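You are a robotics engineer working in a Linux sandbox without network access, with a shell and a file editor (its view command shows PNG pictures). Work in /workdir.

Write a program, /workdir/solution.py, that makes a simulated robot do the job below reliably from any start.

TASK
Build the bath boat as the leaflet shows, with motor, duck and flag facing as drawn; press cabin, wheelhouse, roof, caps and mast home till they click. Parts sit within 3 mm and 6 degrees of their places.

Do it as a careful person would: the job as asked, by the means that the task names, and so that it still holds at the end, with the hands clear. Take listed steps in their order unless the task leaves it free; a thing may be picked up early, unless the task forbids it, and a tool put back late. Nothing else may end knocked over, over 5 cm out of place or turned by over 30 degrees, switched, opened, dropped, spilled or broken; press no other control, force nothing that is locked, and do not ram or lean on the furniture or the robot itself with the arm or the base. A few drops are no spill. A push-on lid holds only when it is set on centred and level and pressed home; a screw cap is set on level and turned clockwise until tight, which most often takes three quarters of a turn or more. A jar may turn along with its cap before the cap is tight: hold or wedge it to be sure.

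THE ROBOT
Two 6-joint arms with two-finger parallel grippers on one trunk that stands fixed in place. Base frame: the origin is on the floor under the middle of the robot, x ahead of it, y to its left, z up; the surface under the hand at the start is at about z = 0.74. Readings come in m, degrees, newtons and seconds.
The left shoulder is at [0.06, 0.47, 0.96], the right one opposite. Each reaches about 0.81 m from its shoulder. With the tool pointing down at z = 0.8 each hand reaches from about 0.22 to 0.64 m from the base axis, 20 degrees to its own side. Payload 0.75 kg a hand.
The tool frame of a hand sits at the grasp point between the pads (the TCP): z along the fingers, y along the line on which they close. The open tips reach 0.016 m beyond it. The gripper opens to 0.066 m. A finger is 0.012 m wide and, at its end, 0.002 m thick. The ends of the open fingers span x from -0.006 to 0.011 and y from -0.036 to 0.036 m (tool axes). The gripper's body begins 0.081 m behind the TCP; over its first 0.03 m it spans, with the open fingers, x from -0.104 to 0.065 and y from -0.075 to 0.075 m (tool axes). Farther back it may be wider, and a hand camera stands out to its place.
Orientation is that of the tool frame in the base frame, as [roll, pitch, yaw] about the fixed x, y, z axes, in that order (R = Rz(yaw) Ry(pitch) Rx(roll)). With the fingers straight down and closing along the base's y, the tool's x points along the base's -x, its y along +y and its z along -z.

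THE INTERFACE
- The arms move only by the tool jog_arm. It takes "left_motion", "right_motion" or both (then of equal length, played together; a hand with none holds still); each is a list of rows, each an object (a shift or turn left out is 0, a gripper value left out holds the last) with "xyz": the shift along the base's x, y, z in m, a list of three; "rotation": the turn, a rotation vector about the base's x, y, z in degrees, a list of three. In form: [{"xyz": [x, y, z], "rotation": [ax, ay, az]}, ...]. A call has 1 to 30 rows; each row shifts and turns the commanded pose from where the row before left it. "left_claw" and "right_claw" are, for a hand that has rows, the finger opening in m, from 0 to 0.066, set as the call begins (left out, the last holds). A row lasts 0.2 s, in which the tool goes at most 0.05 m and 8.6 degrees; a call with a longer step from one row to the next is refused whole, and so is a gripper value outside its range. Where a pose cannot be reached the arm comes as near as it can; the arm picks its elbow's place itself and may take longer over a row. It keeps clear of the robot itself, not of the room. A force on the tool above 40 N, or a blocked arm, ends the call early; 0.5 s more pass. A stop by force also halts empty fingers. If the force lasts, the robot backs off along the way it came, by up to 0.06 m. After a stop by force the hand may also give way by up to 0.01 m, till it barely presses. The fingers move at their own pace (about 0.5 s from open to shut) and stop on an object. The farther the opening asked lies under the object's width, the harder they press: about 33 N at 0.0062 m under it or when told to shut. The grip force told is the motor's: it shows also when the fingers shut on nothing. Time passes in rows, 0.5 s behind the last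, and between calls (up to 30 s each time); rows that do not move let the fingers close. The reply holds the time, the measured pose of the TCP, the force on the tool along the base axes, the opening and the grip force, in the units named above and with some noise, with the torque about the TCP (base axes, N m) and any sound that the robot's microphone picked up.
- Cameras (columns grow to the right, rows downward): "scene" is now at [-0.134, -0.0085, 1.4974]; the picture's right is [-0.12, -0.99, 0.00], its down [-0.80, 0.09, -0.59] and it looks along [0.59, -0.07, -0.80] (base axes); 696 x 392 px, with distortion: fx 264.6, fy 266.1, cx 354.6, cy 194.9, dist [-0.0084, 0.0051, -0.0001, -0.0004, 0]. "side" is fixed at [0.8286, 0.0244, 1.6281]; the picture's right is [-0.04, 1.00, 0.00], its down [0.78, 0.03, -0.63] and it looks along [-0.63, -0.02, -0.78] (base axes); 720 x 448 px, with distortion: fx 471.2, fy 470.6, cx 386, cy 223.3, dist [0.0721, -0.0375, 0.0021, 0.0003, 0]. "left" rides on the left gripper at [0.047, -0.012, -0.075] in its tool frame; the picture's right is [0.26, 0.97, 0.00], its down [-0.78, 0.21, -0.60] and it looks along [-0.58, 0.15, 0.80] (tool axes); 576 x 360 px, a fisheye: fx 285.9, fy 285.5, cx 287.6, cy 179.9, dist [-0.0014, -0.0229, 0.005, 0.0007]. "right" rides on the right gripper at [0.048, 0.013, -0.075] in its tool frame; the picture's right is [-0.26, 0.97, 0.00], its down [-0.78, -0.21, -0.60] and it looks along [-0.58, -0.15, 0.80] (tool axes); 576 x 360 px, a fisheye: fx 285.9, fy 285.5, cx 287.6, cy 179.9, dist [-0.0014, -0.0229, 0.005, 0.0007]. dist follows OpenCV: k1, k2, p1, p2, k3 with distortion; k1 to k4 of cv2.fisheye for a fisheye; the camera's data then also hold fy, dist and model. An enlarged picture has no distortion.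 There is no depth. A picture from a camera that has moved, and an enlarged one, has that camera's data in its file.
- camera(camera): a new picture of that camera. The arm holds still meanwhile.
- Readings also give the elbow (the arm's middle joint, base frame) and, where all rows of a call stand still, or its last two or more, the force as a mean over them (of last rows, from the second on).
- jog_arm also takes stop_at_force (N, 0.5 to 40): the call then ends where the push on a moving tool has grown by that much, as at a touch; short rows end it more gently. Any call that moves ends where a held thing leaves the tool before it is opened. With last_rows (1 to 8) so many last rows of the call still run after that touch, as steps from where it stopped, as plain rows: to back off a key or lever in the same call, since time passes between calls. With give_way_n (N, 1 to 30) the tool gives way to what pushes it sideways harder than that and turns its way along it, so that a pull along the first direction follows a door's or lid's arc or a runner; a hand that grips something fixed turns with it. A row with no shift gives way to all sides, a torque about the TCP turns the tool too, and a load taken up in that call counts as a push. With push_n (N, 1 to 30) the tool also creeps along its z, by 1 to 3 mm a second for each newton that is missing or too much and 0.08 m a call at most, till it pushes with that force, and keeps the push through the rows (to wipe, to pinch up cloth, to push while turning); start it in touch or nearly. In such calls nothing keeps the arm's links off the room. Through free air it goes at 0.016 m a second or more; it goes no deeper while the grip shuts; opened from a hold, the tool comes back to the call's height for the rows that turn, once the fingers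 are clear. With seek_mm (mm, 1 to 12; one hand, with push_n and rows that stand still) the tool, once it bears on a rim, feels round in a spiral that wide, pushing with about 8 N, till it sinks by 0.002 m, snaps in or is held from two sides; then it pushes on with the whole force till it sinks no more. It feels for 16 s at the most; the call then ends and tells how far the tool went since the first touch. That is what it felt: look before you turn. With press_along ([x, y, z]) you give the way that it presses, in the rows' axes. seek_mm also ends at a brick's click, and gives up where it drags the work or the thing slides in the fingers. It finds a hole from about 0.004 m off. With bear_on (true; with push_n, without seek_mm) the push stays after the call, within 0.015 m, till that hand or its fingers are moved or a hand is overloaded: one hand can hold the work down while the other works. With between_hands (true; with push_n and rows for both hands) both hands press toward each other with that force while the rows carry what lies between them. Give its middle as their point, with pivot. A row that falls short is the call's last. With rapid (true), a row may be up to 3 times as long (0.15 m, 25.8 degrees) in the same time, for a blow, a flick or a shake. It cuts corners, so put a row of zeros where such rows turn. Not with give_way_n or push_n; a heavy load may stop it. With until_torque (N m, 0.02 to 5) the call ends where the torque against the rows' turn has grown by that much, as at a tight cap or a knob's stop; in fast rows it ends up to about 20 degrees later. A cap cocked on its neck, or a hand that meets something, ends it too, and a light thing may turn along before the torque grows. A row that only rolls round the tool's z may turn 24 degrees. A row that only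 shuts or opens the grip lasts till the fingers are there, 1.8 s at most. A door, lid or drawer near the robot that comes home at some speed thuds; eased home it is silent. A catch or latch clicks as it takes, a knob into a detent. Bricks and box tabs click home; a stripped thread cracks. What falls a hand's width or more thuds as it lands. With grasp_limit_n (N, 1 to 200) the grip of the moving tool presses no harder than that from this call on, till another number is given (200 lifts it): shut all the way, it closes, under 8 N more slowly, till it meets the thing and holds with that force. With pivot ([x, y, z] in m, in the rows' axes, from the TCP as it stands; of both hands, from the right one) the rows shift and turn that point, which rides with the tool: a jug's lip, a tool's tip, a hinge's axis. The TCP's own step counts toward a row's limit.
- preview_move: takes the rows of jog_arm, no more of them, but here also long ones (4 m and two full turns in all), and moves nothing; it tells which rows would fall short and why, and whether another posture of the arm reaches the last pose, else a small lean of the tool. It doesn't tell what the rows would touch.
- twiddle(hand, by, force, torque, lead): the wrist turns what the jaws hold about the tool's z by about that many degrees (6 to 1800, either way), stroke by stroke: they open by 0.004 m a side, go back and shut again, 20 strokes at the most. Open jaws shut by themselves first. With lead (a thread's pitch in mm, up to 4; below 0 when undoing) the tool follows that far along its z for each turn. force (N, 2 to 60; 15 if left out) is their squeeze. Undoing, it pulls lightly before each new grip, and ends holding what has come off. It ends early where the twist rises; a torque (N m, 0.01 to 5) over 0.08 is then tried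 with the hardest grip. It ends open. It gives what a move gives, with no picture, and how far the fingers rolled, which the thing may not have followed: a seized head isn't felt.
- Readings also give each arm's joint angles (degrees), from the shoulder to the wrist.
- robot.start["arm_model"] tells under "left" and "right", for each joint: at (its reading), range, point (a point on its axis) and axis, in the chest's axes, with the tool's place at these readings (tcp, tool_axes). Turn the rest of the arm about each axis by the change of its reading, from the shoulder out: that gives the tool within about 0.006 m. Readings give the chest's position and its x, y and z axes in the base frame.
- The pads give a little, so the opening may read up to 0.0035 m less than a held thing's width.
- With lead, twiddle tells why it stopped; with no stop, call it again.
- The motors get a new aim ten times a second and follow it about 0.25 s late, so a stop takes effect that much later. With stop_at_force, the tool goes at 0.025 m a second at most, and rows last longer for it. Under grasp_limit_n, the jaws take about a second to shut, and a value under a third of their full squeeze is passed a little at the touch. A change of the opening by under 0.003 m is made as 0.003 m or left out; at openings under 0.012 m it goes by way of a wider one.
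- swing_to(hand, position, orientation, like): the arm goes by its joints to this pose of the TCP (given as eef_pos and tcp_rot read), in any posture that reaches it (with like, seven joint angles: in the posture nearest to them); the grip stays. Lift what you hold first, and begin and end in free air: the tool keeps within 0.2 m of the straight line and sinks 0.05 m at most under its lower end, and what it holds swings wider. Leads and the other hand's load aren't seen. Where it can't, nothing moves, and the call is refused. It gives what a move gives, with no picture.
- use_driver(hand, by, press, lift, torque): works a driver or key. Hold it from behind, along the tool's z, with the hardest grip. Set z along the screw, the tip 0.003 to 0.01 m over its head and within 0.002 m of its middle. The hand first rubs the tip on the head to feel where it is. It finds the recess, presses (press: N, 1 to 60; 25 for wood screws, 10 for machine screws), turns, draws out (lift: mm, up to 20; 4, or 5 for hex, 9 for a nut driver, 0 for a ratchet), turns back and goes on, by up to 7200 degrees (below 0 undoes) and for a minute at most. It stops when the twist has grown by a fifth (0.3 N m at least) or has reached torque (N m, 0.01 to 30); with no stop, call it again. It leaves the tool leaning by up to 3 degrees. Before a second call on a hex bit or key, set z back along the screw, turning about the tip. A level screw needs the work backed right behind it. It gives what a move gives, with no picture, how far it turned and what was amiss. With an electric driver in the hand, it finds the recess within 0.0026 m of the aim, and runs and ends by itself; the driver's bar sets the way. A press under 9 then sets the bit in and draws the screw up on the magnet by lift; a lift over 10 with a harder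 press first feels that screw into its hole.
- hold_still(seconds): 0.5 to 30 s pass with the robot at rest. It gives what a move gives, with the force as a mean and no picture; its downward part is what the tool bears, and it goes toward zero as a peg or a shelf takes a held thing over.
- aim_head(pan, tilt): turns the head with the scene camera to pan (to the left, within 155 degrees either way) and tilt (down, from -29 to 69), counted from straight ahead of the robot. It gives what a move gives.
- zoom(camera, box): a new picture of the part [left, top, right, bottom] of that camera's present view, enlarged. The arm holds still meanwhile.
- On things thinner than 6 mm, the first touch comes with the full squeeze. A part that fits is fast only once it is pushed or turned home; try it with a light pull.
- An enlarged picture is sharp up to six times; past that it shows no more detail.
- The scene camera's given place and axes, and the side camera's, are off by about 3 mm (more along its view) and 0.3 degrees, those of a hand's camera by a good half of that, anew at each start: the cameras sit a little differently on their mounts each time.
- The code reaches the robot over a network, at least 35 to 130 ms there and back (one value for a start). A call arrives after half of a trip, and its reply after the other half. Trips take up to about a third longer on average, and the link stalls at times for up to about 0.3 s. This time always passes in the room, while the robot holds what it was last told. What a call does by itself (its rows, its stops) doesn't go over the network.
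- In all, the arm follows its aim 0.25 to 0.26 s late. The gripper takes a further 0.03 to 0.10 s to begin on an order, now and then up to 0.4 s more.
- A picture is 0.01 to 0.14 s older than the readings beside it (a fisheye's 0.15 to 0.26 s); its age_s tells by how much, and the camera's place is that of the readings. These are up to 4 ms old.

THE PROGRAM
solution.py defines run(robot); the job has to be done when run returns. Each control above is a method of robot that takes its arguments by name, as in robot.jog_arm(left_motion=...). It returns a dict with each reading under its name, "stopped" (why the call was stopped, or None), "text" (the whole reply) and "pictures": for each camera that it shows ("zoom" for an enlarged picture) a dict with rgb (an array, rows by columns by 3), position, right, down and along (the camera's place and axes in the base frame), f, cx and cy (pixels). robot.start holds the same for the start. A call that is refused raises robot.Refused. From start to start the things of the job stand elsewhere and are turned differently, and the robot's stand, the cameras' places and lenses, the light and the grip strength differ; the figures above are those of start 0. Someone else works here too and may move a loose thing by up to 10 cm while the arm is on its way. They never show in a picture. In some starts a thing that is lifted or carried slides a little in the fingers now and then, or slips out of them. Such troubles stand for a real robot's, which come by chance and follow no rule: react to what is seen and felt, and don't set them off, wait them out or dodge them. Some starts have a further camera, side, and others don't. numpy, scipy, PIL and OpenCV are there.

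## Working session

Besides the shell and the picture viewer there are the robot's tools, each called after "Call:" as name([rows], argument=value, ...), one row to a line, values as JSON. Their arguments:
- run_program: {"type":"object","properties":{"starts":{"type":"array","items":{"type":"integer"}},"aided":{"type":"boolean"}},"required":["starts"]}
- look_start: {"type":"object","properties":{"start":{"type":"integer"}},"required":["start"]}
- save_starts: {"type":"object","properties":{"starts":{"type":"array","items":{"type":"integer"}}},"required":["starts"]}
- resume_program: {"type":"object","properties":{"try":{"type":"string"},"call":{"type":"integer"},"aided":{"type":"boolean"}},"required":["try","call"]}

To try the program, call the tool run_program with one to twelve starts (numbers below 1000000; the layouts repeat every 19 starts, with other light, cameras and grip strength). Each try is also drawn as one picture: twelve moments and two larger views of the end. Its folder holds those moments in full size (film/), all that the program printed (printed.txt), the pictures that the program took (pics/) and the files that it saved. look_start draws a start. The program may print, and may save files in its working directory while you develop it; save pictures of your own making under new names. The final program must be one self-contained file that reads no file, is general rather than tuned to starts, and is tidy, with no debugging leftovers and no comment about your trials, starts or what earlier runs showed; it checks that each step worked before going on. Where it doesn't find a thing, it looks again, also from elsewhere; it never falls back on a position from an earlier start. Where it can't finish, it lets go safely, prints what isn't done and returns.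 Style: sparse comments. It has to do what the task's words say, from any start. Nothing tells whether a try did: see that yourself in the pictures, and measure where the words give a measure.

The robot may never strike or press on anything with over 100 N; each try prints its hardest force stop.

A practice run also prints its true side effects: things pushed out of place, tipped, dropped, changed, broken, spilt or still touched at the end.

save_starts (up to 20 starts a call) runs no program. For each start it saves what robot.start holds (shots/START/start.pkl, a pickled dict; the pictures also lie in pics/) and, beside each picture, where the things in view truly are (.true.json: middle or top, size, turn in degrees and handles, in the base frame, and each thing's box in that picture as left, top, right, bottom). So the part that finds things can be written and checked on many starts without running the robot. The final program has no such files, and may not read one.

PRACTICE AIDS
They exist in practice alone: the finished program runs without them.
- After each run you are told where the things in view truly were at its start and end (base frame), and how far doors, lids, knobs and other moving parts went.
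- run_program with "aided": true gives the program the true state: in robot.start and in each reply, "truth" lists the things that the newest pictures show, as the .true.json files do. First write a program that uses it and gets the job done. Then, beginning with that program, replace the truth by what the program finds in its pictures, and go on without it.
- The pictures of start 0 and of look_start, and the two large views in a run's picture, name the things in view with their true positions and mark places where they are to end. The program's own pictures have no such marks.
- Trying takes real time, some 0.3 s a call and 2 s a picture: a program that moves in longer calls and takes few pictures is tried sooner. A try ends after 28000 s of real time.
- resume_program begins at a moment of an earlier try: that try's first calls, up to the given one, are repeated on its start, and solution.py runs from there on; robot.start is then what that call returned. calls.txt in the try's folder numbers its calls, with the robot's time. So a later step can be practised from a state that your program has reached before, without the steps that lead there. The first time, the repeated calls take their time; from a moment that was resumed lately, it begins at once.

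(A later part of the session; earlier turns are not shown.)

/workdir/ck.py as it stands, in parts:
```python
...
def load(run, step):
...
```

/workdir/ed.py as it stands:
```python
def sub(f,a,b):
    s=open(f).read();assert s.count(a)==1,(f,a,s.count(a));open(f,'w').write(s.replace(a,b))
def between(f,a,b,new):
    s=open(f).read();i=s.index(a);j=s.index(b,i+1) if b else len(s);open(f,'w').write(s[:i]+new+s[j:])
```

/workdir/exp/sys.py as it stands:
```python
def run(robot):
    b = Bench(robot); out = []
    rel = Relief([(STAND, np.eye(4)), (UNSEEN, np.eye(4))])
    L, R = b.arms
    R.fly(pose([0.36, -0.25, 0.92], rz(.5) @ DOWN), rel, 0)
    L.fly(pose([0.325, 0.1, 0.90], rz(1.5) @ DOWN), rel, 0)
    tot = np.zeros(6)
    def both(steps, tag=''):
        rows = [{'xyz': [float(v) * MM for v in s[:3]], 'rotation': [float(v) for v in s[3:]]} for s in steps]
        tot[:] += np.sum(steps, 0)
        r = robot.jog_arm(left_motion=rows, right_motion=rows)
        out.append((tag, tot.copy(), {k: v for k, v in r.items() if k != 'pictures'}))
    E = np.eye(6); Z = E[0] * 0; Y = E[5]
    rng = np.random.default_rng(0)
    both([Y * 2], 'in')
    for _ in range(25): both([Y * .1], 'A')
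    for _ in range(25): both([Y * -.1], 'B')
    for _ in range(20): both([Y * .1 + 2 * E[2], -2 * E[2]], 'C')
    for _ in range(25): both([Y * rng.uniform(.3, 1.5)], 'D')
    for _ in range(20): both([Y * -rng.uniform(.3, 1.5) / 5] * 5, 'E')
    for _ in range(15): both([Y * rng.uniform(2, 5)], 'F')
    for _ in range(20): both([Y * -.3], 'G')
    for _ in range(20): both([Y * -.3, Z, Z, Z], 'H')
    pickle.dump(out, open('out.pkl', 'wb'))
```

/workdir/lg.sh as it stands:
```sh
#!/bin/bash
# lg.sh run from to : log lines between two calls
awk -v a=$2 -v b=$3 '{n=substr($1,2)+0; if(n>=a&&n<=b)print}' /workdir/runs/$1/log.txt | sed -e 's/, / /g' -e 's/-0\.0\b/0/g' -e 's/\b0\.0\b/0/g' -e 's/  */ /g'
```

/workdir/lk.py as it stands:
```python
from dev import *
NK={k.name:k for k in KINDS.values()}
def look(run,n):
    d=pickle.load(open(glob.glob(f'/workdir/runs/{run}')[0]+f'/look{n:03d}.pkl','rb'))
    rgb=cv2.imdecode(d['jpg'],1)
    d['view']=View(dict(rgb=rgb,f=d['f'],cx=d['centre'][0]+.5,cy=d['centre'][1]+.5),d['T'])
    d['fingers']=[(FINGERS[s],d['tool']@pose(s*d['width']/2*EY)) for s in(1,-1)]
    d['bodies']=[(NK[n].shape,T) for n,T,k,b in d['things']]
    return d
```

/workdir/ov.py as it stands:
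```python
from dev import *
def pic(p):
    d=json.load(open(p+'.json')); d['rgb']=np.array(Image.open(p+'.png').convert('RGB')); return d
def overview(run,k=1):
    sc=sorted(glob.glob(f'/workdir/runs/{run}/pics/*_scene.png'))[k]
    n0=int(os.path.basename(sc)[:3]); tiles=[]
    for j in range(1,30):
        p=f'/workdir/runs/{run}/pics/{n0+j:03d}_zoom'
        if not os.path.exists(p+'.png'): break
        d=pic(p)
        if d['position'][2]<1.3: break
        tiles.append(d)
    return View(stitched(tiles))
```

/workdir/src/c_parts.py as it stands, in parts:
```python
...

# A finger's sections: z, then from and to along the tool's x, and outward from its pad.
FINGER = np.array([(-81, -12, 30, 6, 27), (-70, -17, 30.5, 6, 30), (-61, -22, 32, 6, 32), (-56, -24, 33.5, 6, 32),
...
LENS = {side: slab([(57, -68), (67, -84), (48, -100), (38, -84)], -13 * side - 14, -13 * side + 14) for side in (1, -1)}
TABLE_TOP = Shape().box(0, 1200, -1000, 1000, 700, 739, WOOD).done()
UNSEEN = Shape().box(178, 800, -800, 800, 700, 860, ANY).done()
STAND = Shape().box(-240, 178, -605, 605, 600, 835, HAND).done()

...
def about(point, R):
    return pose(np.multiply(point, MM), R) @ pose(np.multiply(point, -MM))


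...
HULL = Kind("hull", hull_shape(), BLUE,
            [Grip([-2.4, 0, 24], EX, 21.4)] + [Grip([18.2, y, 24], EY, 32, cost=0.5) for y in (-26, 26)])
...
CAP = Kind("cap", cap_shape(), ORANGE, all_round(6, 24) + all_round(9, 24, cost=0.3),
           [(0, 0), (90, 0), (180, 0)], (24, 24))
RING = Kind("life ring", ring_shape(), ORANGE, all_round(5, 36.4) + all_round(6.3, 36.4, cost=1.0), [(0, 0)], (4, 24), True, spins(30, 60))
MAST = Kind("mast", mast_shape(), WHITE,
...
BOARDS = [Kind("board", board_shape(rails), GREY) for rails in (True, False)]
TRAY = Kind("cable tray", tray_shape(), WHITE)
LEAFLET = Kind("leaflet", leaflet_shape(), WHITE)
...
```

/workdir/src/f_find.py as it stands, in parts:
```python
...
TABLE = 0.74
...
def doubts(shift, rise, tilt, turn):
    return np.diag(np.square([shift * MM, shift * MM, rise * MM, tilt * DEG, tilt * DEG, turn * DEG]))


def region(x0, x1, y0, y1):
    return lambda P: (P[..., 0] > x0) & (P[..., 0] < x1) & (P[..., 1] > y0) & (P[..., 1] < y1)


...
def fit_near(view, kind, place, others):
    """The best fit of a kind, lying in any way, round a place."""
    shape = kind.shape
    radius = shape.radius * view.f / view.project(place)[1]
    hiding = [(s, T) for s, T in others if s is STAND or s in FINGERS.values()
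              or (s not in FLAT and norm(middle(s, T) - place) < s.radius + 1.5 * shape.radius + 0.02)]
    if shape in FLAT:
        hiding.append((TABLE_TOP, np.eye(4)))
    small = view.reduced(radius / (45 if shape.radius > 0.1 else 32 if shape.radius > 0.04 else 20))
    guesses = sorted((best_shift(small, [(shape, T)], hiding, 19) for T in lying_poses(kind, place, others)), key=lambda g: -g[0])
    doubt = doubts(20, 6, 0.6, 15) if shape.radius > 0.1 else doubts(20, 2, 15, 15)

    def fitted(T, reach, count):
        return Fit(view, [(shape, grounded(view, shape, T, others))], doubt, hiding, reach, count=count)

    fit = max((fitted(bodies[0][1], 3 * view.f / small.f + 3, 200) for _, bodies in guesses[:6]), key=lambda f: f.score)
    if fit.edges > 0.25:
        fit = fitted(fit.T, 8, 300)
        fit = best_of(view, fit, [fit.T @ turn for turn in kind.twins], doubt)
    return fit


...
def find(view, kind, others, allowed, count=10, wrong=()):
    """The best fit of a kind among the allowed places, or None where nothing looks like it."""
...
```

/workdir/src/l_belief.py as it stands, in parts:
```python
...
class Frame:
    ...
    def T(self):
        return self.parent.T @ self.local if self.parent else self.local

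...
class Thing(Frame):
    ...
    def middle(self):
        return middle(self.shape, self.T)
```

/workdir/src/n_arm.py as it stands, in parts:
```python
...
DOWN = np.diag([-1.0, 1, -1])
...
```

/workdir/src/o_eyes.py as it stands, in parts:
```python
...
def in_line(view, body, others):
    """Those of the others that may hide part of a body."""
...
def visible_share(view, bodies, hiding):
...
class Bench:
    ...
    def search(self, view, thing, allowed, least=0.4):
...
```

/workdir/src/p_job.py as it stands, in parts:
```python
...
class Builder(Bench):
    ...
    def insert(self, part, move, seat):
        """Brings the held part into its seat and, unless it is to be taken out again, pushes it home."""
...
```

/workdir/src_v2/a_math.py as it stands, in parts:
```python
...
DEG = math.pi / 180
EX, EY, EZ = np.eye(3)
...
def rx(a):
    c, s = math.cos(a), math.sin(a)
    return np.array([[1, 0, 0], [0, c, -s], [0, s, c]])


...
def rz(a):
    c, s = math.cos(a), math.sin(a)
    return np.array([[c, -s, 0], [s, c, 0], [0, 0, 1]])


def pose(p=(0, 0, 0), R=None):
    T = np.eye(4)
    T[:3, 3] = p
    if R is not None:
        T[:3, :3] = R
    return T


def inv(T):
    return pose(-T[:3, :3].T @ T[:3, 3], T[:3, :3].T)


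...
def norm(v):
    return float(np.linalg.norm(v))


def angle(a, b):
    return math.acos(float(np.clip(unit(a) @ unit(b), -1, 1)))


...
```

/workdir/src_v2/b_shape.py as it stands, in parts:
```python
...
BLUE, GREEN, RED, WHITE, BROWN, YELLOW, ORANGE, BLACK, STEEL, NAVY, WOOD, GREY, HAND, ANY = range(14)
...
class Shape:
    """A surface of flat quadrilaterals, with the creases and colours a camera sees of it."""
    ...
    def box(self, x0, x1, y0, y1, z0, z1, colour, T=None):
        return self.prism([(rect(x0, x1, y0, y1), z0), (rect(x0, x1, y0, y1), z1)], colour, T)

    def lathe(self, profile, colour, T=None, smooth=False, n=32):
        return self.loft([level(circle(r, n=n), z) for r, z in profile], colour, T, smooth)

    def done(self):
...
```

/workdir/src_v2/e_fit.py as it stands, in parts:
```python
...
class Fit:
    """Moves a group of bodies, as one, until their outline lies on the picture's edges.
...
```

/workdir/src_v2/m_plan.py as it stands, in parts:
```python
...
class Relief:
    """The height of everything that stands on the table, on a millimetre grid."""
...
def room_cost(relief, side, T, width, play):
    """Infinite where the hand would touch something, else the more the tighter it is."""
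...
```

View /tmp/m.png

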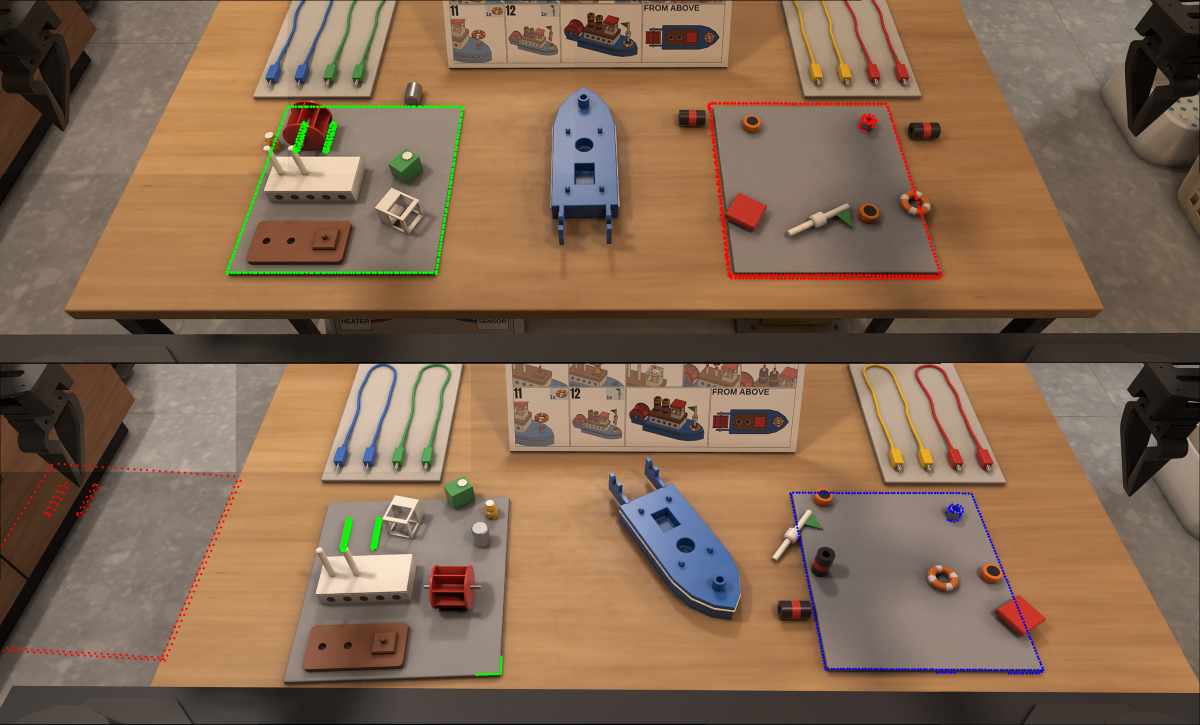

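```bash
cd /workdir && export OMP_NUM_THREADS=1 OPENBLAS_NUM_THREADS=1 && sed -i 's/TABLE_TOP = Shape().box(0, 1200, -1000, 1000, 700, 739, WOOD)/BACKDROP = Shape().box(0, 1200, -1000, 1000, 690, 700, WOOD)/' src/c_parts.py && sed -i 's/TABLE_TOP/BACKDROP/' src/f_find.py && cat > /tmp/b.py <<'E'
import sys; sys.path.insert(0,'/workdir')
from ov import *
for run in sorted(glob.glob('runs/019_*')+glob.glob('runs/020_*')):
    run=run[5:]; view=overview(run); base=[(STAND,np.eye(4))]
    h=find(view,HULL,base,region(0.17,0.56,-0.62,0.62)); base.append((HULL.shape,h.T)); s=f'{run} hull {h.edges:.2f}';c=[]
    for kind,side in zip(BOARDS,(1,-1)):
        f=find(view,kind,base,region(0.17,0.5,*sorted((0.1*side,0.55*side))),3); s+=f' | {f.edges:.2f} z{f.T[2,3]:.3f}';c.append(f.T[:3,3])
    c=np.mean(c,0);c[2]=TABLE
    for kind, offset in ((LEAFLET, (0.3, 0, 0)), (TRAY, (0.29, 0.4, 0)), (TRAY, (0.29, -0.4, 0))):
        f=fit_near(view,kind,c+offset,base); s+=f' | {f.edges:.2f} {np.round((f.T[:2,3]-c[:2])*1000)}'
    print(s)
E
python /tmp/b.py
```

```text
019_start19 hull 0.71 | 0.65 z0.734 | 0.55 z0.741 | 0.91 [226. -15.] | 0.49 [288. 398.] | 0.48 [ 286. -400.]
019_start20 hull 0.69 | 0.42 z0.737 | 0.56 z0.734 | 0.89 [229. -19.] | 0.40 [295. 398.] | 0.45 [ 292. -397.]
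019_start21 hull 0.61 | 0.59 z0.738 | 0.57 z0.743 | 0.86 [230.  -4.] | 0.46 [300. 395.] | 0.51 [ 297. -400.]
019_start22 hull 0.70 | 0.48 z0.731 | 0.55 z0.734 | 0.89 [217. -15.] | 0.43 [285. 400.] | 0.45 [ 271. -410.]
019_start23 hull 0.65 | 0.58 z0.734 | 0.54 z0.739 | 0.88 [220.  -3.] | 0.48 [290. 384.] | 0.48 [ 285. -412.]
019_start24 hull 0.67 | 0.54 z0.735 | 0.58 z0.733 | 0.91 [217. -47.] | 0.48 [287. 351.] | 0.39 [ 275. -446.]
019_start25 hull 0.69 | 0.61 z0.735 | 0.64 z0.736 | 0.88 [222. -60.] | 0.49 [285. 389.] | 0.50 [ 284. -408.]
019_start26 hull 0.74 | 0.56 z0.729 | 0.57 z0.740 | 0.91 [234. -29.] | 0.50 [304. 381.] | 0.54 [ 300. -414.]
019_start27 hull 0.67 | 0.52 z0.732 | 0.61 z0.728 | 0.90 [226. -38.] | 0.44 [289. 401.] | 0.51 [ 283. -394.]
019_start28 hull 0.61 | 0.59 z0.731 | 0.59 z0.734 | 0.68 [223. -16.] | 0.45 [290. 399.] | 0.53 [ 287. -396.]
019_start29 hull 0.69 | 0.48 z0.740 | 0.58 z0.741 | 0.85 [223.   0.] | 0.43 [294. 397.] | 0.45 [ 290. -397.]
019_start30 hull 0.60 | 0.65 z0.738 | 0.60 z0.739 | 0.79 [212.   2.] | 0.49 [284. 401.] | 0.48 [ 281. -396.]
020_start31 hull 0.71 | 0.50 z0.737 | 0.58 z0.736 | 0.88 [230. -34.] | 0.47 [290. 390.] | 0.46 [ 292. -405.]
020_start32 hull 0.70 | 0.51 z0.737 | 0.56 z0.733 | 0.87 [224. -36.] | 0.50 [294. 400.] | 0.54 [ 292. -397.]
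020_start33 hull 0.71 | 0.59 z0.735 | 0.46 z0.744 | 0.83 [217.   2.] | 0.49 [281. 396.] | 0.53 [ 284. -397.]
020_start34 hull 0.56 | 0.44 z0.739 | 0.67 z0.743 | 0.87 [224. -14.] | 0.48 [291. 395.] | 0.49 [ 288. -402.]
020_start35 hull 0.69 | 0.52 z0.739 | 0.59 z0.732 | 0.87 [229. -14.] | 0.49 [301. 413.] | 0.57 [ 295. -385.]
020_start36 hull 0.68 | 0.45 z0.734 | 0.60 z0.733 | 0.91 [217.   0.] | 0.43 [281. 398.] | 0.48 [ 280. -395.]
020_start37 hull 0.65 | 0.48 z0.741 | 0.57 z0.745 | 0.83 [238. -60.] | 0.53 [299. 378.] | 0.53 [ 295. -419.]
020_start38 hull 0.70 | 0.65 z0.732 | 0.60 z0.734 | 0.89 [225. -14.] | 0.53 [288. 398.] | 0.51 [ 282. -399.]
020_start39 hull 0.70 | 0.49 z0.734 | 0.53 z0.735 | 0.91 [227. -20.] | 0.36 [292. 397.] | 0.42 [ 293. -399.]
020_start40 hull 0.59 | 0.60 z0.738 | 0.61 z0.739 | 0.86 [228.  -2.] | 0.50 [297. 397.] | 0.52 [ 298. -399.]
020_start41 hull 0.71 | 0.47 z0.733 | 0.57 z0.733 | 0.91 [217. -14.] | 0.41 [284. 403.] | 0.48 [ 274. -409.]
020_start42 hull 0.66 | 0.54 z0.730 | 0.51 z0.734 | 0.89 [222.  -4.] | 0.48 [293. 381.] | 0.48 [ 283. -410.]
```

```bash
cd /workdir && ./lg.sh 020_start38 750 792 | grep -v "TEXT None \[\]" | cut -c1-260 | head -50
```

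```text
[750] r go p[0.2827 0.0056 0.8726] off [-0.3 0.1 0.7] [-0.1 0.2 0.1] F [3 5 4] w22.7 q +++--+
[750] miss [0.3 -0.1 -0.1] [1.3 -0.6 0] h 14.3
[750] LOOK 123 r ['cap' 'hull' 'cabin']
[751] fit hull ok e0.58 p1.0 n218 m1 [0.2 -0.1 0.3] [0 0 0]
[751] fit deck ok e0.63 p2.4 n253 m1 [0.2 0 -0.2] [0 -0.1 0]
[751] fit cabin ok e0.38 p-0.3 n211 m1 [0.1 -0.1 0.4] [0 0 0]
[751] fit cap BAD e0.32 p-0.4 n300 m0 [-0.1 0.1 0.3] [0.2 0.2 0]
[751] fit cap BAD e0.32 p-0.4 n300 m0 [-0.1 0 0.6] [0.3 0.2 0]
[751] find_again cap False
[751] = hull at [0.2834 -0.0175 0.7627] yaw -90.3 tilt 0.2 sd [0.2 0.2 0.3] [0.1 0.1 0.1] true [0.288 -0.013 0.763] -90.0 0
[751] = cabin at [0.2836 -0.0087 0.8102] yaw -90.3 tilt 0.3 sd [0.2 0.2 0.3] [0.1 0.1 0.1] true [0.288 -0.005 0.81] -90.0 0
[751] in hand [-0.6 0 -0.8] [0 -0.4 0.5] offset [0.1 1.4 14.7] tilt 1.4
[751] ENGAGE entry 9.2
[752] r go p[0.2824 0.0052 0.87] off [-0.4 0.1 0.7] [0.1 0 0] F [2 5 4] w22.7 q 0++--+
[752] miss [0.4 -0.2 0] [1.3 -0.5 0] h 11.7
[753] r go p[0.2834 0.0043 0.8684] off [0.8 -0.6 -1.4] [-0.2 -0.4 0] F [3 5 3] w22.7 q 0++0--
[753] miss [-0.8 0.8 0.5] [1.6 0 0] h 10.2
[754] r go p[0.2817 0.0051 0.868] off [-0.9 0 -0.4] [-0.1 0 0] F [-1 -4 1] w22.7 q -+++--
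[754] miss [0.9 -0.1 0.9] [1.4 -0.2 0.1] h 9.8
[755] r go p[0.281 0.0064 0.8672] off [-1.8 1.4 -0.7] [0.3 0 0] F [2 6 3] w22.7 q -+0+--
[755] miss [1.7 -1.6 1.7] [0.9 -0.6 0] h 9.0
[756] r go p[0.2823 0.0035 0.8602] off [-0.4 -1.3 -2.3] [-0.2 0.1 0] F [3 8 3] w22.7 T q -+++--
[756] miss [0.4 1.3 2.7] [0.9 -0.6 0] h 2.0
[756] ENGAGED aside [0. 0. 0.]
[757] r go p[0.2826 0.0043 0.8588] off [-0.1 -0.5 0.6] [-0.2 0.1 -0.1] F [4 9 10] w22.7 T q -+++--
[757] miss [0 0.4 -0.6] [0.6 -0.4 0.1] h 0.6
[757] DRAG [0 -0.4 0.6]
[757] LOOK 124 r ['cap' 'hull' 'cabin']
[758] fit hull ok e0.46 p0.6 n192 m2 [-0.4 1.0 -0.4] [-0.2 0 0]
[758] fit deck ok e0.55 p2.4 n262 m5 [0 -1.0 0.7] [-0.2 -0.2 -0.1]
[758] fit cabin ok e0.36 p0.1 n231 m3 [0 0.6 -0.6] [0 0.1 0]
[758] fit cap BAD e0.29 p-0.3 n300 m0 [-0.1 0.2 0.2] [0.2 0.3 0]
[758] fit cap BAD e0.30 p-0.3 n300 m0 [-0.1 0.2 0.2] [0.2 0.3 0]
[758] find_again cap False
[758] = hull at [0.283 -0.0169 0.7627] yaw -90.3 tilt 0.2 sd [0.2 0.2 0.3] [0.1 0.1 0.2] true [0.287 -0.013 0.763] -90.0 0
[758] = cabin at [0.2833 -0.008 0.8102] yaw -90.3 tilt 0.3 sd [0.2 0.2 0.3] [0.1 0.1 0.2] true [0.287 -0.006 0.81] -90.0 0
[758] in hand [-0.6 0 -0.8] [0 -0.4 0.5] offset [0.2 -0.2 0.8] tilt 0.7
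[759] press 10 [4.0 9.2 8.8] h 0.7 ([0.4 -0.9 0.7] [0.4 -0.5 0.1]) w22.7 
[760] press 16 [-0.2 0.2 12.8] h 0.5 ([0.4 -0.9 0.5] [0.4 -0.5 0.1]) w22.7 
[761] TEXT None ['heard: snap']
[761] press 21 [4.9 9.3 20.0] h -0.8 ([0.1 -1.3 -0.8] [0.3 -0.4 -0.1]) w22.7 CLICK
[762] press 3 [-6.2 -13.4 -1.3] h -0.6 ([0.1 -1.4 -0.6] [0.4 -0.5 -0.1]) w22.7 CLICK
[762] DRAG [0.1 -1.4 -0.6]
[762] RELEASE at -0.6
[763] r grip 34.0 -> 33.6 F [-6 -13 -1] 0.1
[764] r go p[0.2825 0.004 0.8645] off [-0.1 -0.3 -0.4] [-0.1 0.1 0] F [-7 -15 -1] w33.6 q 0+-0++
[764] miss [0.1 0.2 1.3] [0.6 -0.4 0] 
[765] r go p[0.2825 0.0041 0.8849] off [-0.1 0 -3.0] [-0.3 0.1 0] F [-1 0 -6] w33.6 q 0--0++
[765] miss [0.1 0.1 3.0] [0.2 -0.1 0] 
[766] r grip 66.0 -> 65.8 F [0 0 -6] 0.1
```

```bash
cd /workdir && ./lg.sh 020_start38 766 792 | grep -v "TEXT None \[\]" | grep -v " fit " | cut -c1-460 | head -24; grep -n "^7[67][0-9]" runs/020_start38/calls.txt | cut -c1-200 | sed -n 8,12p
```

```text
[766] r grip 66.0 -> 65.8 F [0 0 -6] 0.1
[766] LOOK 125 r ['cap' 'hull' 'cabin']
[767] = cap at [0.2832 0.0019 0.8469] yaw 104.8 tilt 0.6 sd [0.2 0.3 0.5] [0.8 0.9 0.2] true [0.287 0.004 0.847] -164.0 0
[767] = cabin at [0.2835 -0.0077 0.8101] yaw -90.3 tilt 0.3 sd [0.2 0.2 0.3] [0.1 0.1 0.2] true [0.287 -0.006 0.81] -90.0 0
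[767] = hull at [0.2833 -0.0166 0.7627] yaw -90.3 tilt 0.2 sd [0.2 0.3 0.3] [0.1 0.1 0.2] true [0.287 -0.013 0.763] -90.0 0
[767] PUT done snapped True
[767] STEP 12 life ring call 767
[767] SITS life ring False [361.8 -43.2 -20.3] [-0.5 -0.7 0]
[767] PLAN life ring right final True cost 2.1 lean 1->0 w36 goal [0.283 -0.106 0.769] t 0
[767] SITS life ring False [361.8 -43.2 -20.3] [-0.5 -0.7 0]
[767] PICK life ring
[768] r go p[0.2405 -0.4682 0.8952] off [2.3 -2.0 9.0] [-1.8 -0.6 0.5] F [9 1 1] w65.8 q [4 -24 147 -3 56 -154]
[769] TEXT None ["right hand out of reach approached as far as the arm can: row 5 (row 5: the arm would meet the robot's body; short by 0.011 m and 0 degrees)"]
[769] TROUBLE out of reach
[770] r go p[0.2353 -0.4669 0.8212] off [-0.4 -0.1 -0.3] [0 0.1 0] F [2 1 6] w65.8 q [3 -9 154 -2 35 -155]
[771] r go p[0.2335 -0.4671 0.8255] off [-1.6 -0.2 -1.7] [0 0.5 0] F [7 0 -7] w65.8 q +-00++
[771] miss [1.7 0.2 1.7] [0 0.1 0] 
[772] r go p[0.2307 -0.4675 0.8395] off [-4.5 -0.6 -1.8] [0 0.1 -0.1] F [0 -1 -9] w65.8 q +--0+0
[772] miss [4.5 0.6 1.8] [0.2 -0.1 0.1] 
[773] r go p[0.2293 -0.4677 0.9393] off [-1.4 -0.2 -0.1] [0.3 0.2 -0.2] F [1 0 -7] w65.8 q [3 -30 142 -1 69 -156]
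[774] r go p[0.2478 -0.4596 1.0813] off [-2.2 0.4 1.3] [-0.2 -0.4 0.6] F [1 0 -6] w65.8 q [4 -32 115 0 95 5]
[788] SITS life ring False [361.8 -43.2 -20.3] [-0.5 -0.7 0]
[788] PLAN life ring right final True cost 2.1 lean 1->0 w36 goal [0.283 -0.106 0.769] t 0
[788] SITS life ring False [361.8 -43.2 -20.3] [-0.5 -0.7 0]
767:767 1331.2 s zoom
768:768 1336.6 s jog_arm
769:769 1338.2 s jog_arm
770:770 1339.6 s jog_arm
771:771 1341.6 s jog_arm
```

```bash
cd /workdir && cp solution.py sol_020.py && cat > solution.py <<'E'
import numpy as np, pickle, re
from scipy.spatial.transform import Rotation as R
def run(robot):
    s=robot.start; p=np.array(s['right_eef_pos']); out=[]
    R0=R.from_euler('xyz',s['right_tcp_rot'],degrees=True)
    for y in (-0.47,-0.41,-0.35,-0.2):
        for x in (0.20,0.22,0.24,0.26,0.28):
            for yaw in (0,45,90,135,170):
                turn=(R.from_euler('z',yaw,degrees=True)*R.from_matrix(np.diag([-1.,1,-1]))*R0.inv()).as_rotvec(degrees=True)
                rows=[dict(xyz=(np.array([0.33,y,1.0])-p).tolist(),rotation=turn.tolist()),dict(xyz=[x-0.33,0,0])]+[dict(xyz=[0,0,-0.01])]*25
                try: t=robot.preview_move(right_motion=rows)['text']
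                except robot.Refused as e: t='REF '+str(e)
                out.append((x,y,yaw,t))
    pickle.dump(out,open('out.pkl','wb')); print(out[0][3][:600])
E
./lg.sh 020_start35 735 830 | grep -v "TEXT None \[\]" | grep -vE " fit (hull|deck|cabin)|miss|= (hull|cabin)" | cut -c1-200 | head -70
```

```text
[735] r go p[0.3882 -0.3034 0.7806] off [3.6 0.2 1.7] [0.3 -0.6 0] F [4 0 -7] w22.7 q +---++
[735] SETDOWN cap
[736] r go p[0.3878 -0.3038 0.8252] off [-0.4 -0.4 -0.7] [0 0.2 0.1] F [-2 1 -6] w22.7 q [7 28 109 43 67 42]
[737] r go p[0.3833 -0.2815 0.822] off [-1.6 -1.3 -3.8] [-1.6 2.0 -0.3] F [-8 -9 3] w22.7 q [46 42 89 -28 91 147]
[738] r go p[0.3847 -0.2797 0.792] off [-0.2 0.4 1.1] [-0.3 -0.1 0.1] F [-6 -5 4] w22.7 q [46 45 90 -29 86 150]
[738] LOOK 112 r ['cap']
[739] fit cap ok e0.40 p1.3 n300 m1 [-0.4 -0.9 0.4] [0.9 0.1 0]
[739] = cap at [0.3851 -0.2884 0.7782] yaw -89.8 tilt 0.5 sd [0.2 0.7 0.3] [0.7 0.7 0.2] true [0.383 -0.285 0.778] -172.0 179
[739] in hand [0.1 -0.3 0.5] [0 0.6 -0.1] offset [5.1 1.7 31.8] tilt 0.5
[740] r go p[0.3827 -0.2808 0.7808] off [-0.7 -0.3 0.5] [0 0.1 -0.1] F [-5 -6 4] w22.7 q ++-0-+
[741] r go p[0.3821 -0.2805 0.773] off [0.1 0.8 0.7] [0.1 0 -0.1] F [-3 -4 4] w22.7 q ++---+
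[741] LOOK 113 r ['cap']
[742] fit cap ok e0.37 p1.4 n300 m0 [0 0.6 0.2] [0.6 -0.1 0]
[742] = cap at [0.3827 -0.2892 0.7595] yaw -89.9 tilt 0.7 sd [0.2 0.7 0.3] [0.6 0.6 0.2] true [0.38 -0.286 0.759] -172.0 180
[742] in hand [0.2 -0.3 0.3] [0 1.1 0] offset [2.7 0.9 13.1] tilt 0.7
[743] r go p[0.3798 -0.2819 0.7628] off [-0.7 0.5 -0.4] [0 0.2 0] F [-7 -7 4] w22.7 T q ++-0-+
[744] r go p[0.3801 -0.2818 0.7604] off [-0.2 0.6 0.2] [0.2 0.1 -0.1] F [-5 -4 4] w22.7 T q ++---+
[744] RELEASE at 0.2
[745] r grip 34.0 -> 33.8 F [-4 -3 4] 0
[746] r go p[0.3811 -0.2825 0.7653] off [0 -0.9 -0.8] [0 -0.3 0] F [-6 -7 3] w33.8 q ++-++-
[747] r go p[0.382 -0.2809 0.7891] off [0.8 0.2 -0.3] [-0.2 0 0.1] F [-1 -2 -6] w33.8 q +--++-
[748] r grip 66.0 -> 65.9 F [-1 -2 -6] 0.1
[748] LOOK 114 r ['cap']
[749] fit mast ok e0.52 p1.2 n300 m1 [-0.3 0.1 0.3] [-0.1 0.2 0]
[749] fit life ring ok e0.46 p1.2 n104 m1 [-0.4 -1.8 -0.1] [-0.1 0.3 -0.2]
[749] fit cap ok e0.46 p0.9 n300 m2 [-0.6 -1.8 -0.2] [0.8 -0.1 0]
[749] = cap at [0.3806 -0.2901 0.7464] yaw -89.9 tilt 0.3 sd [0.3 0.7 0.4] [0.4 0.4 0.2] true [0.378 -0.287 0.746] -172.0 180
[749] SITS cap False [62.3 -260.7 -101.5] [0.5 0.1 0]
[749] PLAN cap right final True cost 0.8 lean 0->0 w24 goal [0.303 -0.033 0.84] t 0
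[749] SITS cap False [62.3 -260.7 -101.5] [0.5 0.1 0]
[749] PICK cap
[750] r go p[0.3824 -0.2806 0.814] off [0.2 0.4 0.5] [-0.2 -0.3 0.1] F [8 8 -7] w65.9 q [46 43 89 -29 91 149]
[751] r go p[0.3863 -0.2855 0.8187] off [2.0 -0.8 5.4] [1.8 -0.6 -1.3] F [9 5 -3] w65.9 q [28 18 116 6 44 -48]
[752] r go p[0.3843 -0.2855 0.7972] off [-0.2 -0.7 -1.3] [0.2 0.2 0.1] F [-6 -5 3] w65.9 q [28 21 116 4 42 -47]
[752] LOOK 115 r ['cap']
[753] fit cap ok e0.45 p0.1 n300 m1 [-0.4 0.6 0.8] [1.6 0.4 0]
[753] = cap at [0.3802 -0.2898 0.7465] yaw -89.9 tilt 0.4 sd [0.3 0.3 0.5] [0.5 0.5 0.3] true [0.378 -0.287 0.746] -172.0 180
[754] r go p[0.3846 -0.2848 0.7912] off [0.7 0 0.6] [0.1 0.2 0.4] F [-7 -4 3] w65.9 q ++---+
[755] r grip 34.0 -> 33.8 F [-5 -4 3] 0.1
[756] r go p[0.3861 -0.2832 0.7824] off [2.8 1.8 1.9] [0.3 -1.0 0] F [2 0 4] w33.8 q -+--0+
[756] LOOK 116 r ['cap']
[757] fit cap ok e0.43 p0.2 n300 m1 [0.1 0 0.4] [0.5 0.2 0]
[757] = cap at [0.3803 -0.29 0.7465] yaw -89.9 tilt 0.6 sd [0.2 0.2 0.4] [0.4 0.4 0.3] true [0.378 -0.287 0.746] -172.0 180
[758] r go p[0.3829 -0.2849 0.7717] off [0.1 0.6 -0.5] [0 0 -0.3] F [0 0 4] w33.8 q -+---0
[759] r go p[0.3811 -0.2862 0.7641] off [-1.0 -0.1 0.6] [-0.1 0.2 0] F [-1 0 4] w33.8 q -+----
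[760] r go p[0.381 -0.2863 0.7585] off [-0.7 0 -0.1] [-0.1 0.2 0] F [-2 -1 4] w33.8 q -+-0--
[761] r grip 0 -> 22.7 F [-3 -1 5] 33.2
[762] r go p[0.3789 -0.2867 0.7597] off [-2.0 -0.9 -1.8] [0 0.1 -0.1] F [-7 -4 1] w22.7 q -+--++
[763] r go p[0.3821 -0.2856 0.7782] off [1.2 0.3 -0.1] [-0.1 0.1 -0.1] F [-2 -1 -7] w22.7 q ----++
[763] PUT cap
[764] r go p[0.3855 -0.2863 0.8791] off [3.4 -0.7 0.9] [0 -0.4 -0.4] F [-1 0 -6] w22.7 q [29 12 110 4 58 -46]
[765] r go p[0.3079 -0.0287 0.8927] off [-2.0 1.0 -5.5] [-1.3 -1.4 0] F [-7 -12 -1] w22.7 q [61 34 73 2 73 88]
[765] LOOK 117 r ['cap' 'hull' 'cabin']
[766] fit cap ok e0.38 p0.1 n300 m2 [0.6 -0.7 0.2] [-0.9 0.3 -0.1]
[766] = cap at [0.3036 -0.0265 0.8798] yaw 168.3 tilt 2.6 sd [0.3 0.3 0.6] [0.8 0.8 0.3] true [0.301 -0.026 0.881] 86.0 178
[766] in hand [-0.5 -0.4 -1.0] [0.8 -1.2 0] offset [0.3 6.5 33.0] tilt 2.4
[767] r go p[0.3096 -0.0306 0.8886] off [0.6 0.2 0.3] [-0.4 -0.3 0] F [-6 -8 0] w22.7 q -+0++-
[768] r go p[0.3076 -0.0326 0.879] off [-0.7 -0.5 -1.3] [-0.2 0 -0.2] F [2 4 3] w22.7 q -+++--
[768] LOOK 118 r ['cap' 'hull' 'cabin']
[769] fit cap ok e0.43 p0.2 n300 m0 [0 0.1 0.4] [0.1 0.3 0]
[769] = cap at [0.3045 -0.0313 0.868] yaw 168.1 tilt 2.1 sd [0.3 0.3 0.6] [0.8 0.7 0.3] true [0.302 -0.031 0.869] 86.0 178
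[769] in hand [-0.5 -0.3 -1.1] [0.9 -0.9 0] offset [0.9 1.9 21.2] tilt 2.0
[770] r go p[0.3087 -0.0338 0.8763] off [1.1 -0.7 1.2] [-0.1 0.1 -0.3] F [2 4 4] w22.7 q 0+++--
[771] r go p[0.3083 -0.034 0.8714] off [1.2 -0.1 0.3] [0.1 0 0] F [2 3 4] w22.7 q ++++--
[771] LOOK 119 r ['cap' 'hull' 'cabin']
[772] fit cap ok e0.37 p0.2 n300 m0 [0 0 0.1] [-0.2 0.2 0]
[772] = cap at [0.3051 -0.0326 0.8605] yaw 168.3 tilt 1.9 sd [0.3 0.3 0.6] [0.8 0.7 0.3] true [0.302 -0.032 0.861] 86.0 179
[772] in hand [-0.5 -0.3 -1.2] [1.1 -0.8 0] offset [1.6 0.6 13.7] tilt 1.8
[772] ENGAGE entry 9.2
[773] r go p[0.3075 -0.0347 0.8682] off [0.6 -0.4 -0.3] [-0.1 0.1 -0.1] F [2 3 4] w22.7 q ++++--
```

Call:
run_program(starts=[0])

```text
start 0: the program ran to its end; ended at 8 s after 100 calls; force stops 0; side effects: none; picture: runs/021_start0/film.png
truly, at the start (base frame, m): toy boat hull middle [0.431, -0.016, 0.763], turned 97.0 degrees; ballast weight middle [0.375, 0.171, 0.763], turned -109.0 degrees; clockwork motor middle [0.302, 0.204, 0.764], turned -26.0 degrees; paddle wheel middle [0.444, 0.457, 0.772], turned 146.0 degrees; upper deck middle [0.228, 0.321, 0.759], turned -91.0 degrees; duck captain middle [0.43, 0.297, 0.761], turned 144.0 degrees; boat funnel middle [0.369, -0.294, 0.766], turned -28.0 degrees; boat funnel middle [0.406, -0.494, 0.751], turned 168.0 degrees; toy life ring middle [0.248, -0.459, 0.753], turned 162.0 degrees; boat cabin middle [0.311, 0.308, 0.776], turned -81.0 degrees; wheelhouse middle [0.428, 0.199, 0.765], turned -44.0 degrees; wheelhouse roof middle [0.273, -0.228, 0.755], turned 166.0 degrees; funnel cap middle [0.417, -0.202, 0.751], turned -83.0 degrees; funnel cap middle [0.464, -0.303, 0.754], turned 78.0 degrees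; flag mast middle [0.361, -0.385, 0.754], turned 106.0 degrees; boat parts board middle [0.322, 0.273, 0.747], turned -91.0 degrees
truly, at the end (base frame, m): toy boat hull middle [0.431, -0.016, 0.763], turned 97.0 degrees; ballast weight middle [0.375, 0.171, 0.763], turned -109.0 degrees; clockwork motor middle [0.302, 0.204, 0.764], turned -26.0 degrees; paddle wheel middle [0.444, 0.457, 0.772], turned 146.0 degrees; upper deck middle [0.228, 0.321, 0.759], turned -91.0 degrees; duck captain middle [0.43, 0.297, 0.761], turned 144.0 degrees; boat funnel middle [0.369, -0.294, 0.766], turned -28.0 degrees; boat funnel middle [0.406, -0.494, 0.751], turned 168.0 degrees; toy life ring middle [0.248, -0.459, 0.753], turned 162.0 degrees; boat cabin middle [0.311, 0.308, 0.776], turned -81.0 degrees; wheelhouse middle [0.428, 0.199, 0.765], turned -44.0 degrees; wheelhouse roof middle [0.273, -0.228, 0.755], turned 166.0 degrees; funnel cap middle [0.417, -0.202, 0.751], turned -83.0 degrees; funnel cap middle [0.464, -0.303, 0.754], turned 78.0 degrees; flag mast middle [0.361, -0.385, 0.754], turned 106.0 degrees; boat parts board middle [0.322, 0.273, 0.747], turned -91.0 degrees
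right hand would fall short: row 20, 21, 22, 23, 24, 25, 26, 27 (row 20: the arm would meet the robot's body; short by 0.008 m and 0.0 degrees; no clear posture reaches the last pose from here; it does with the tool turned by [0.0, 30.0, 1.0] degrees about the base axes)
```

```bash
cd /workdir && cp sol_020.py solution.py && python - <<'E'
import pickle,re,collections
o=pickle.load(open('runs/021_start0/out.pkl','rb'));T=collections.defaultdict(list)
for x,y,yaw,t in o:
    m=re.search(r"\(row (\d+): ([^;]*); short by ([\d.]+)",t)
    T[y,x].append(f"{1.0-(int(m[1])-2)*.01+float(m[3]):.3f}{m[2][14:15]}" if m else '  ok  ')
for k,v in T.items(): print(k,*v)
print({re.search(r"\(row (\d+): ([^;]*);",t)[2] for *_,t in o if '(row' in t})
E
grep -E "= cap|PLAN|STEP|turn_to" runs/020_start35/log.txt | awk '/STEP 10/{p=1} p' | head -24 | cut -c1-170; grep "STEP 1[01]" runs/020_start35/log.txt
```

```text
(-0.47, 0.2) 0.828m 0.877m 0.894m 0.878m 0.849m
(-0.47, 0.22) 0.805m 0.836m 0.847m 0.844m 0.840m
(-0.47, 0.24)   ok   0.758m 0.797m 0.779m 0.808m
(-0.47, 0.26)   ok     ok     ok     ok   0.789m
(-0.47, 0.28)   ok     ok     ok     ok     ok  
(-0.41, 0.2) 0.814m 0.842m 0.879m 0.871m 0.825m
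(-0.41, 0.22) 0.777m 0.815m 0.837m 0.835m 0.811m
(-0.41, 0.24)   ok     ok   0.781m   ok   0.799m
(-0.41, 0.26)   ok     ok     ok     ok   0.771m
(-0.41, 0.28)   ok     ok     ok     ok     ok  
(-0.35, 0.2) 0.788m 0.842m 0.843m 0.842m 0.808m
(-0.35, 0.22) 0.758m 0.815m 0.824m 0.812m   ok  
(-0.35, 0.24)   ok     ok   0.754m   ok     ok  
(-0.35, 0.26)   ok     ok     ok     ok     ok  
(-0.35, 0.28)   ok     ok     ok     ok     ok  
(-0.2, 0.2) 0.789m 0.842m 0.843m 0.842m 0.808m
(-0.2, 0.22) 0.757m 0.815m 0.824m 0.811m   ok  
(-0.2, 0.24)   ok     ok   0.754m   ok     ok  
(-0.2, 0.26)   ok     ok     ok     ok     ok  
(-0.2, 0.28)   ok     ok     ok     ok     ok  
{"the arm would meet the robot's body"}
[620] STEP 10 cap call 620
[620] PLAN cap right final True cost 1.0 lean 0->0 w24 goal [0.275, -0.032, 0.841]  t 0
[624]     = cap at [0.3171, -0.5338, 0.7545] yaw 13.7 tilt 0.0 sd [0.3, 0.3, 0.4] [0.5, 0.5, 0.2] true [0.316, -0.532, 0.754] 128.0 0
[628]     = cap at [0.3172, -0.5338, 0.7545] yaw 13.7 tilt 0.0 sd [0.2, 0.2, 0.4] [0.4, 0.4, 0.2] true [0.316, -0.532, 0.754] 128.0 0
[637]     = cap at [0.2757, -0.0281, 0.8754] yaw 152.4 tilt 2.4 sd [0.2, 0.3, 0.6] [0.7, 0.8, 0.2] true [0.273, -0.027, 0.875] -94.0 2
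[640]     = cap at [0.274, -0.0335, 0.8666] yaw 152.7 tilt 1.0 sd [0.2, 0.3, 0.6] [0.7, 0.7, 0.2] true [0.272, -0.032, 0.866] -93.0 1
[643]     = cap at [0.2751, -0.0325, 0.8633] yaw 152.4 tilt 0.6 sd [0.2, 0.3, 0.6] [0.7, 0.7, 0.2] true [0.272, -0.032, 0.863] -94.0 1
[652]     = cap at [0.2735, -0.0336, 0.8491] yaw 152.8 tilt 1.8 sd [0.2, 0.4, 0.6] [0.7, 0.8, 0.2] true [0.271, -0.033, 0.848] -93.0 3
[661]     = cap at [0.2727, -0.0351, 0.847] yaw 153.4 tilt 0.5 sd [0.3, 0.3, 0.5] [0.8, 0.9, 0.2] true [0.271, -0.034, 0.847] -93.0 0
[661] STEP 11 cap call 661
[661] PLAN cap right final False cost 16.5 lean 23->10 w24 goal [0.38, -0.29, 0.753]  t 0
[664]     = cap at [0.4618, -0.5159, 0.7517] yaw -173.4 tilt 146.3 sd [0.3, 0.3, 0.8] [0.8, 0.8, 0.5] true [0.46, -0.513, 0.752] -81.0 35
[668]     = cap at [0.4618, -0.5159, 0.7516] yaw -173.4 tilt 146.3 sd [0.2, 0.2, 0.7] [0.5, 0.6, 0.4] true [0.46, -0.513, 0.752] -81.0 35
[678]     = cap at [0.3825, -0.2887, 0.7767] yaw -59.5 tilt 174.0 sd [0.3, 0.4, 0.6] [0.7, 0.7, 0.2] true [0.38, -0.288, 0.777] 33.0 1
[681]     = cap at [0.3803, -0.29, 0.7594] yaw -60.2 tilt 179.5 sd [0.2, 0.5, 0.5] [0.6, 0.7, 0.2] true [0.377, -0.289, 0.76] 32.0 5
[688]     = cap at [0.3797, -0.2905, 0.7464] yaw -60.2 tilt 179.5 sd [0.3, 0.4, 0.4] [0.4, 0.5, 0.2] true [0.377, -0.289, 0.746] 33.0 0
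[688] PLAN cap right final False cost 14.0 lean 40->50 w24 goal [0.377, -0.284, 0.752]  t 0
[692]     = cap at [0.3807, -0.2905, 0.7463] yaw -60.2 tilt 179.9 sd [0.3, 0.3, 0.6] [0.5, 0.5, 0.2] true [0.377, -0.289, 0.746] 33.0 0
[696]     = cap at [0.3808, -0.2905, 0.7463] yaw -60.1 tilt 179.5 sd [0.2, 0.2, 0.6] [0.5, 0.5, 0.2] true [0.377, -0.289, 0.746] 33.0 0
[708]     = cap at [0.3858, -0.2873, 0.7834] yaw 62.1 tilt 90.3 sd [0.4, 0.6, 0.3] [0.7, 0.4, 0.9] true [0.381, -0.285, 0.782] -150.0 90
[711]     = cap at [0.3824, -0.2881, 0.764] yaw -59.8 tilt 89.6 sd [0.3, 0.6, 0.3] [0.7, 0.4, 0.9] true [0.378, -0.286, 0.763] -150.0 90
[719]     = cap at [0.3771, -0.293, 0.7519] yaw 178.3 tilt 90.4 sd [0.3, 0.7, 0.4] [0.4, 0.3, 0.8] true [0.374, -0.29, 0.752] -150.0 90
[719] PLAN cap right final False cost 7.0 lean 40->50 w24 goal [0.38, -0.29, 0.74]  t 0
[723]     = cap at [0.3765, -0.2916, 0.752] yaw -130.9 tilt 89.8 sd [0.3, 0.3, 0.5] [0.4, 0.3, 0.8] true [0.374, -0.29, 0.752] -150.0 90
[620] STEP 10 cap call 620
[661] STEP 11 cap call 661
```

```bash
cd /workdir && export OMP_NUM_THREADS=1 OPENBLAS_NUM_THREADS=1 && python - <<'E'
from ed import *
f='src/c_parts.py'
sub(f,"STAND = Shape().box(-240, 178, -605, 605, 600, 835, HAND).done()","STAND = stand_shape().done()")
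sub(f,"# A finger's sections","""def stand_shape():
    s = Shape().box(-240, 178, -605, 605, 600, 835, HAND)
    for y in (-470, 470):
        s.lathe([(110, 835), (110, 882), (88, 882), (88, 910), (65, 910), (65, 970), (0, 970)], HAND, pose([60, y, 0]), n=16)
    return s


# A finger's sections""")
sub(f,"[(0, 0), (90, 0), (180, 0)], (24, 24))\nRING","[(0, 0), (90, 0), (180, 0)], (24, 24), twins=[about([0, 0, 6.45], rx(math.pi))])\nRING")
E
cat > /tmp/b.py <<'E'
import sys; sys.path.insert(0,'/workdir')
from lk import *
import re,collections
o=pickle.load(open('runs/021_start0/out.pkl','rb'));TT=collections.defaultdict(list);R=Relief([(STAND,np.eye(4))])
for x,y,yaw,t in o:
    m=re.search(r"\(row (\d+): ([^;]*); short by ([\d.]+)",t)
    z=1.0-(int(m[1])-2)*.01+float(m[3]) if m else None
    zs=np.arange(.758,1,.001);T=np.array([pose([x,y,k],rz(yaw*DEG)@DOWN) for k in zs])
    mine=zs[np.isfinite(room_cost(R,-1,T,np.full(len(T),.056),np.full(len(T),.005)))][0]
    TT[y,x].append(f'{(mine-z)*1000:+4.0f}' if z else f'({(mine-.758)*1000:2.0f})')
for k,v in list(TT.items())[:13]: print(k,*v)
rows=[]
for f in sorted(glob.glob('runs/020_start*/look*.pkl')):
    d=pickle.load(open(f,'rb'))
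    for i,(n,T,k,b) in enumerate(d['things']):
        if n!='cap' or b or not k or norm(T[:3,3]-d['T'][:3,3])>.2: continue
        c=[u for u in d['truth'] if u['name']=='funnel cap' and norm(u['centre']-middle(CAP.shape,T))<.012]
        if not c or (f[14:16]=='35' and int(f[-7:-4])>125): continue
        d=look(f.split('/')[1],int(f[-7:-4]));v=d['view'];body=d['bodies'][i]
        others=in_line(v,body,d['fingers']+[b for j,b in enumerate(d['bodies']) if j!=i])
        if visible_share(v,[body],others)<.5: continue
        wrong=abs(angle(T[:3,2],EZ)/DEG-c[0]['tilt'])>45
        a,b=(Fit(v,[(CAP.shape,S)],doubts(1.5,1.5,4,12),others,6) for S in (T,T@CAP.twins[0]))
        if wrong: a,b=b,a
        rows.append((round(a.edges+.6*a.paint-b.edges-.6*b.paint,2),round(a.edges-b.edges,2),f[14:16],int(f[-7:-4]),c[0]['tilt'],d['held']==i,round(visible_share(v,[body],others),2)))
print(len(rows));[print(r) for r in sorted(rows)[:14]];print(np.percentile([r[0] for r in rows],[10,50,90]))
print([r for r in rows if r[2]=='35' and 20<r[4]<60])
E
python /tmp/b.py
```

```text
(-0.47, 0.2)  +64  +22   +5  +17  +30
(-0.47, 0.22)  +35  +32  +30  +10  +39
(-0.47, 0.24) (54)  +70  +31  +28  +71
(-0.47, 0.26) ( 0) (49) ( 1) (21)  +30
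(-0.47, 0.28) ( 0) ( 0) ( 0) ( 0) (33)
(-0.41, 0.2)  +26  +10  +16  +24  +54
(-0.41, 0.22)  +43  +17  +22  +19  +68
(-0.41, 0.24) (14) (46)  +26 (49)  +20
(-0.41, 0.26) ( 0) ( 1) ( 1) ( 1)  +20
(-0.41, 0.28) ( 0) ( 0) ( 0) ( 0) (21)
(-0.35, 0.2)  +19  +10   +9  +10  +16
(-0.35, 0.22)  +22  +15  +15  +18 ( 1)
(-0.35, 0.24) (14) (33)  +47 (33) ( 0)
200
(-0.48, -0.16, '35', 111, 90, False, 1.0)
(-0.47, -0.17, '35', 110, 90, False, 1.0)
(-0.3, -0.02, '35', 109, 90, False, 1.0)
(0.11, -0.03, '38', 94, 0, False, 0.58)
(0.14, -0.03, '34', 106, 0, False, 1.0)
(0.19, -0.11, '35', 107, 90, True, 1.0)
(0.24, 0.03, '34', 108, 27, False, 1.0)
(0.26, 0.02, '34', 109, 27, False, 1.0)
(0.31, 0.05, '39', 100, 30, False, 1.0)
(0.33, 0.04, '34', 105, 0, False, 1.0)
(0.34, 0.03, '34', 107, 27, False, 1.0)
(0.35, 0.03, '38', 93, 0, False, 0.97)
(0.37, 0.09, '39', 101, 30, False, 0.98)
(0.4, -0.07, '35', 108, 90, True, 1.0)
[0.51 1.15 1.34]
[(0.8, 0.06, '35', 100, 35, False, 1.0), (0.83, 0.11, '35', 101, 35, False, 1.0)]
```

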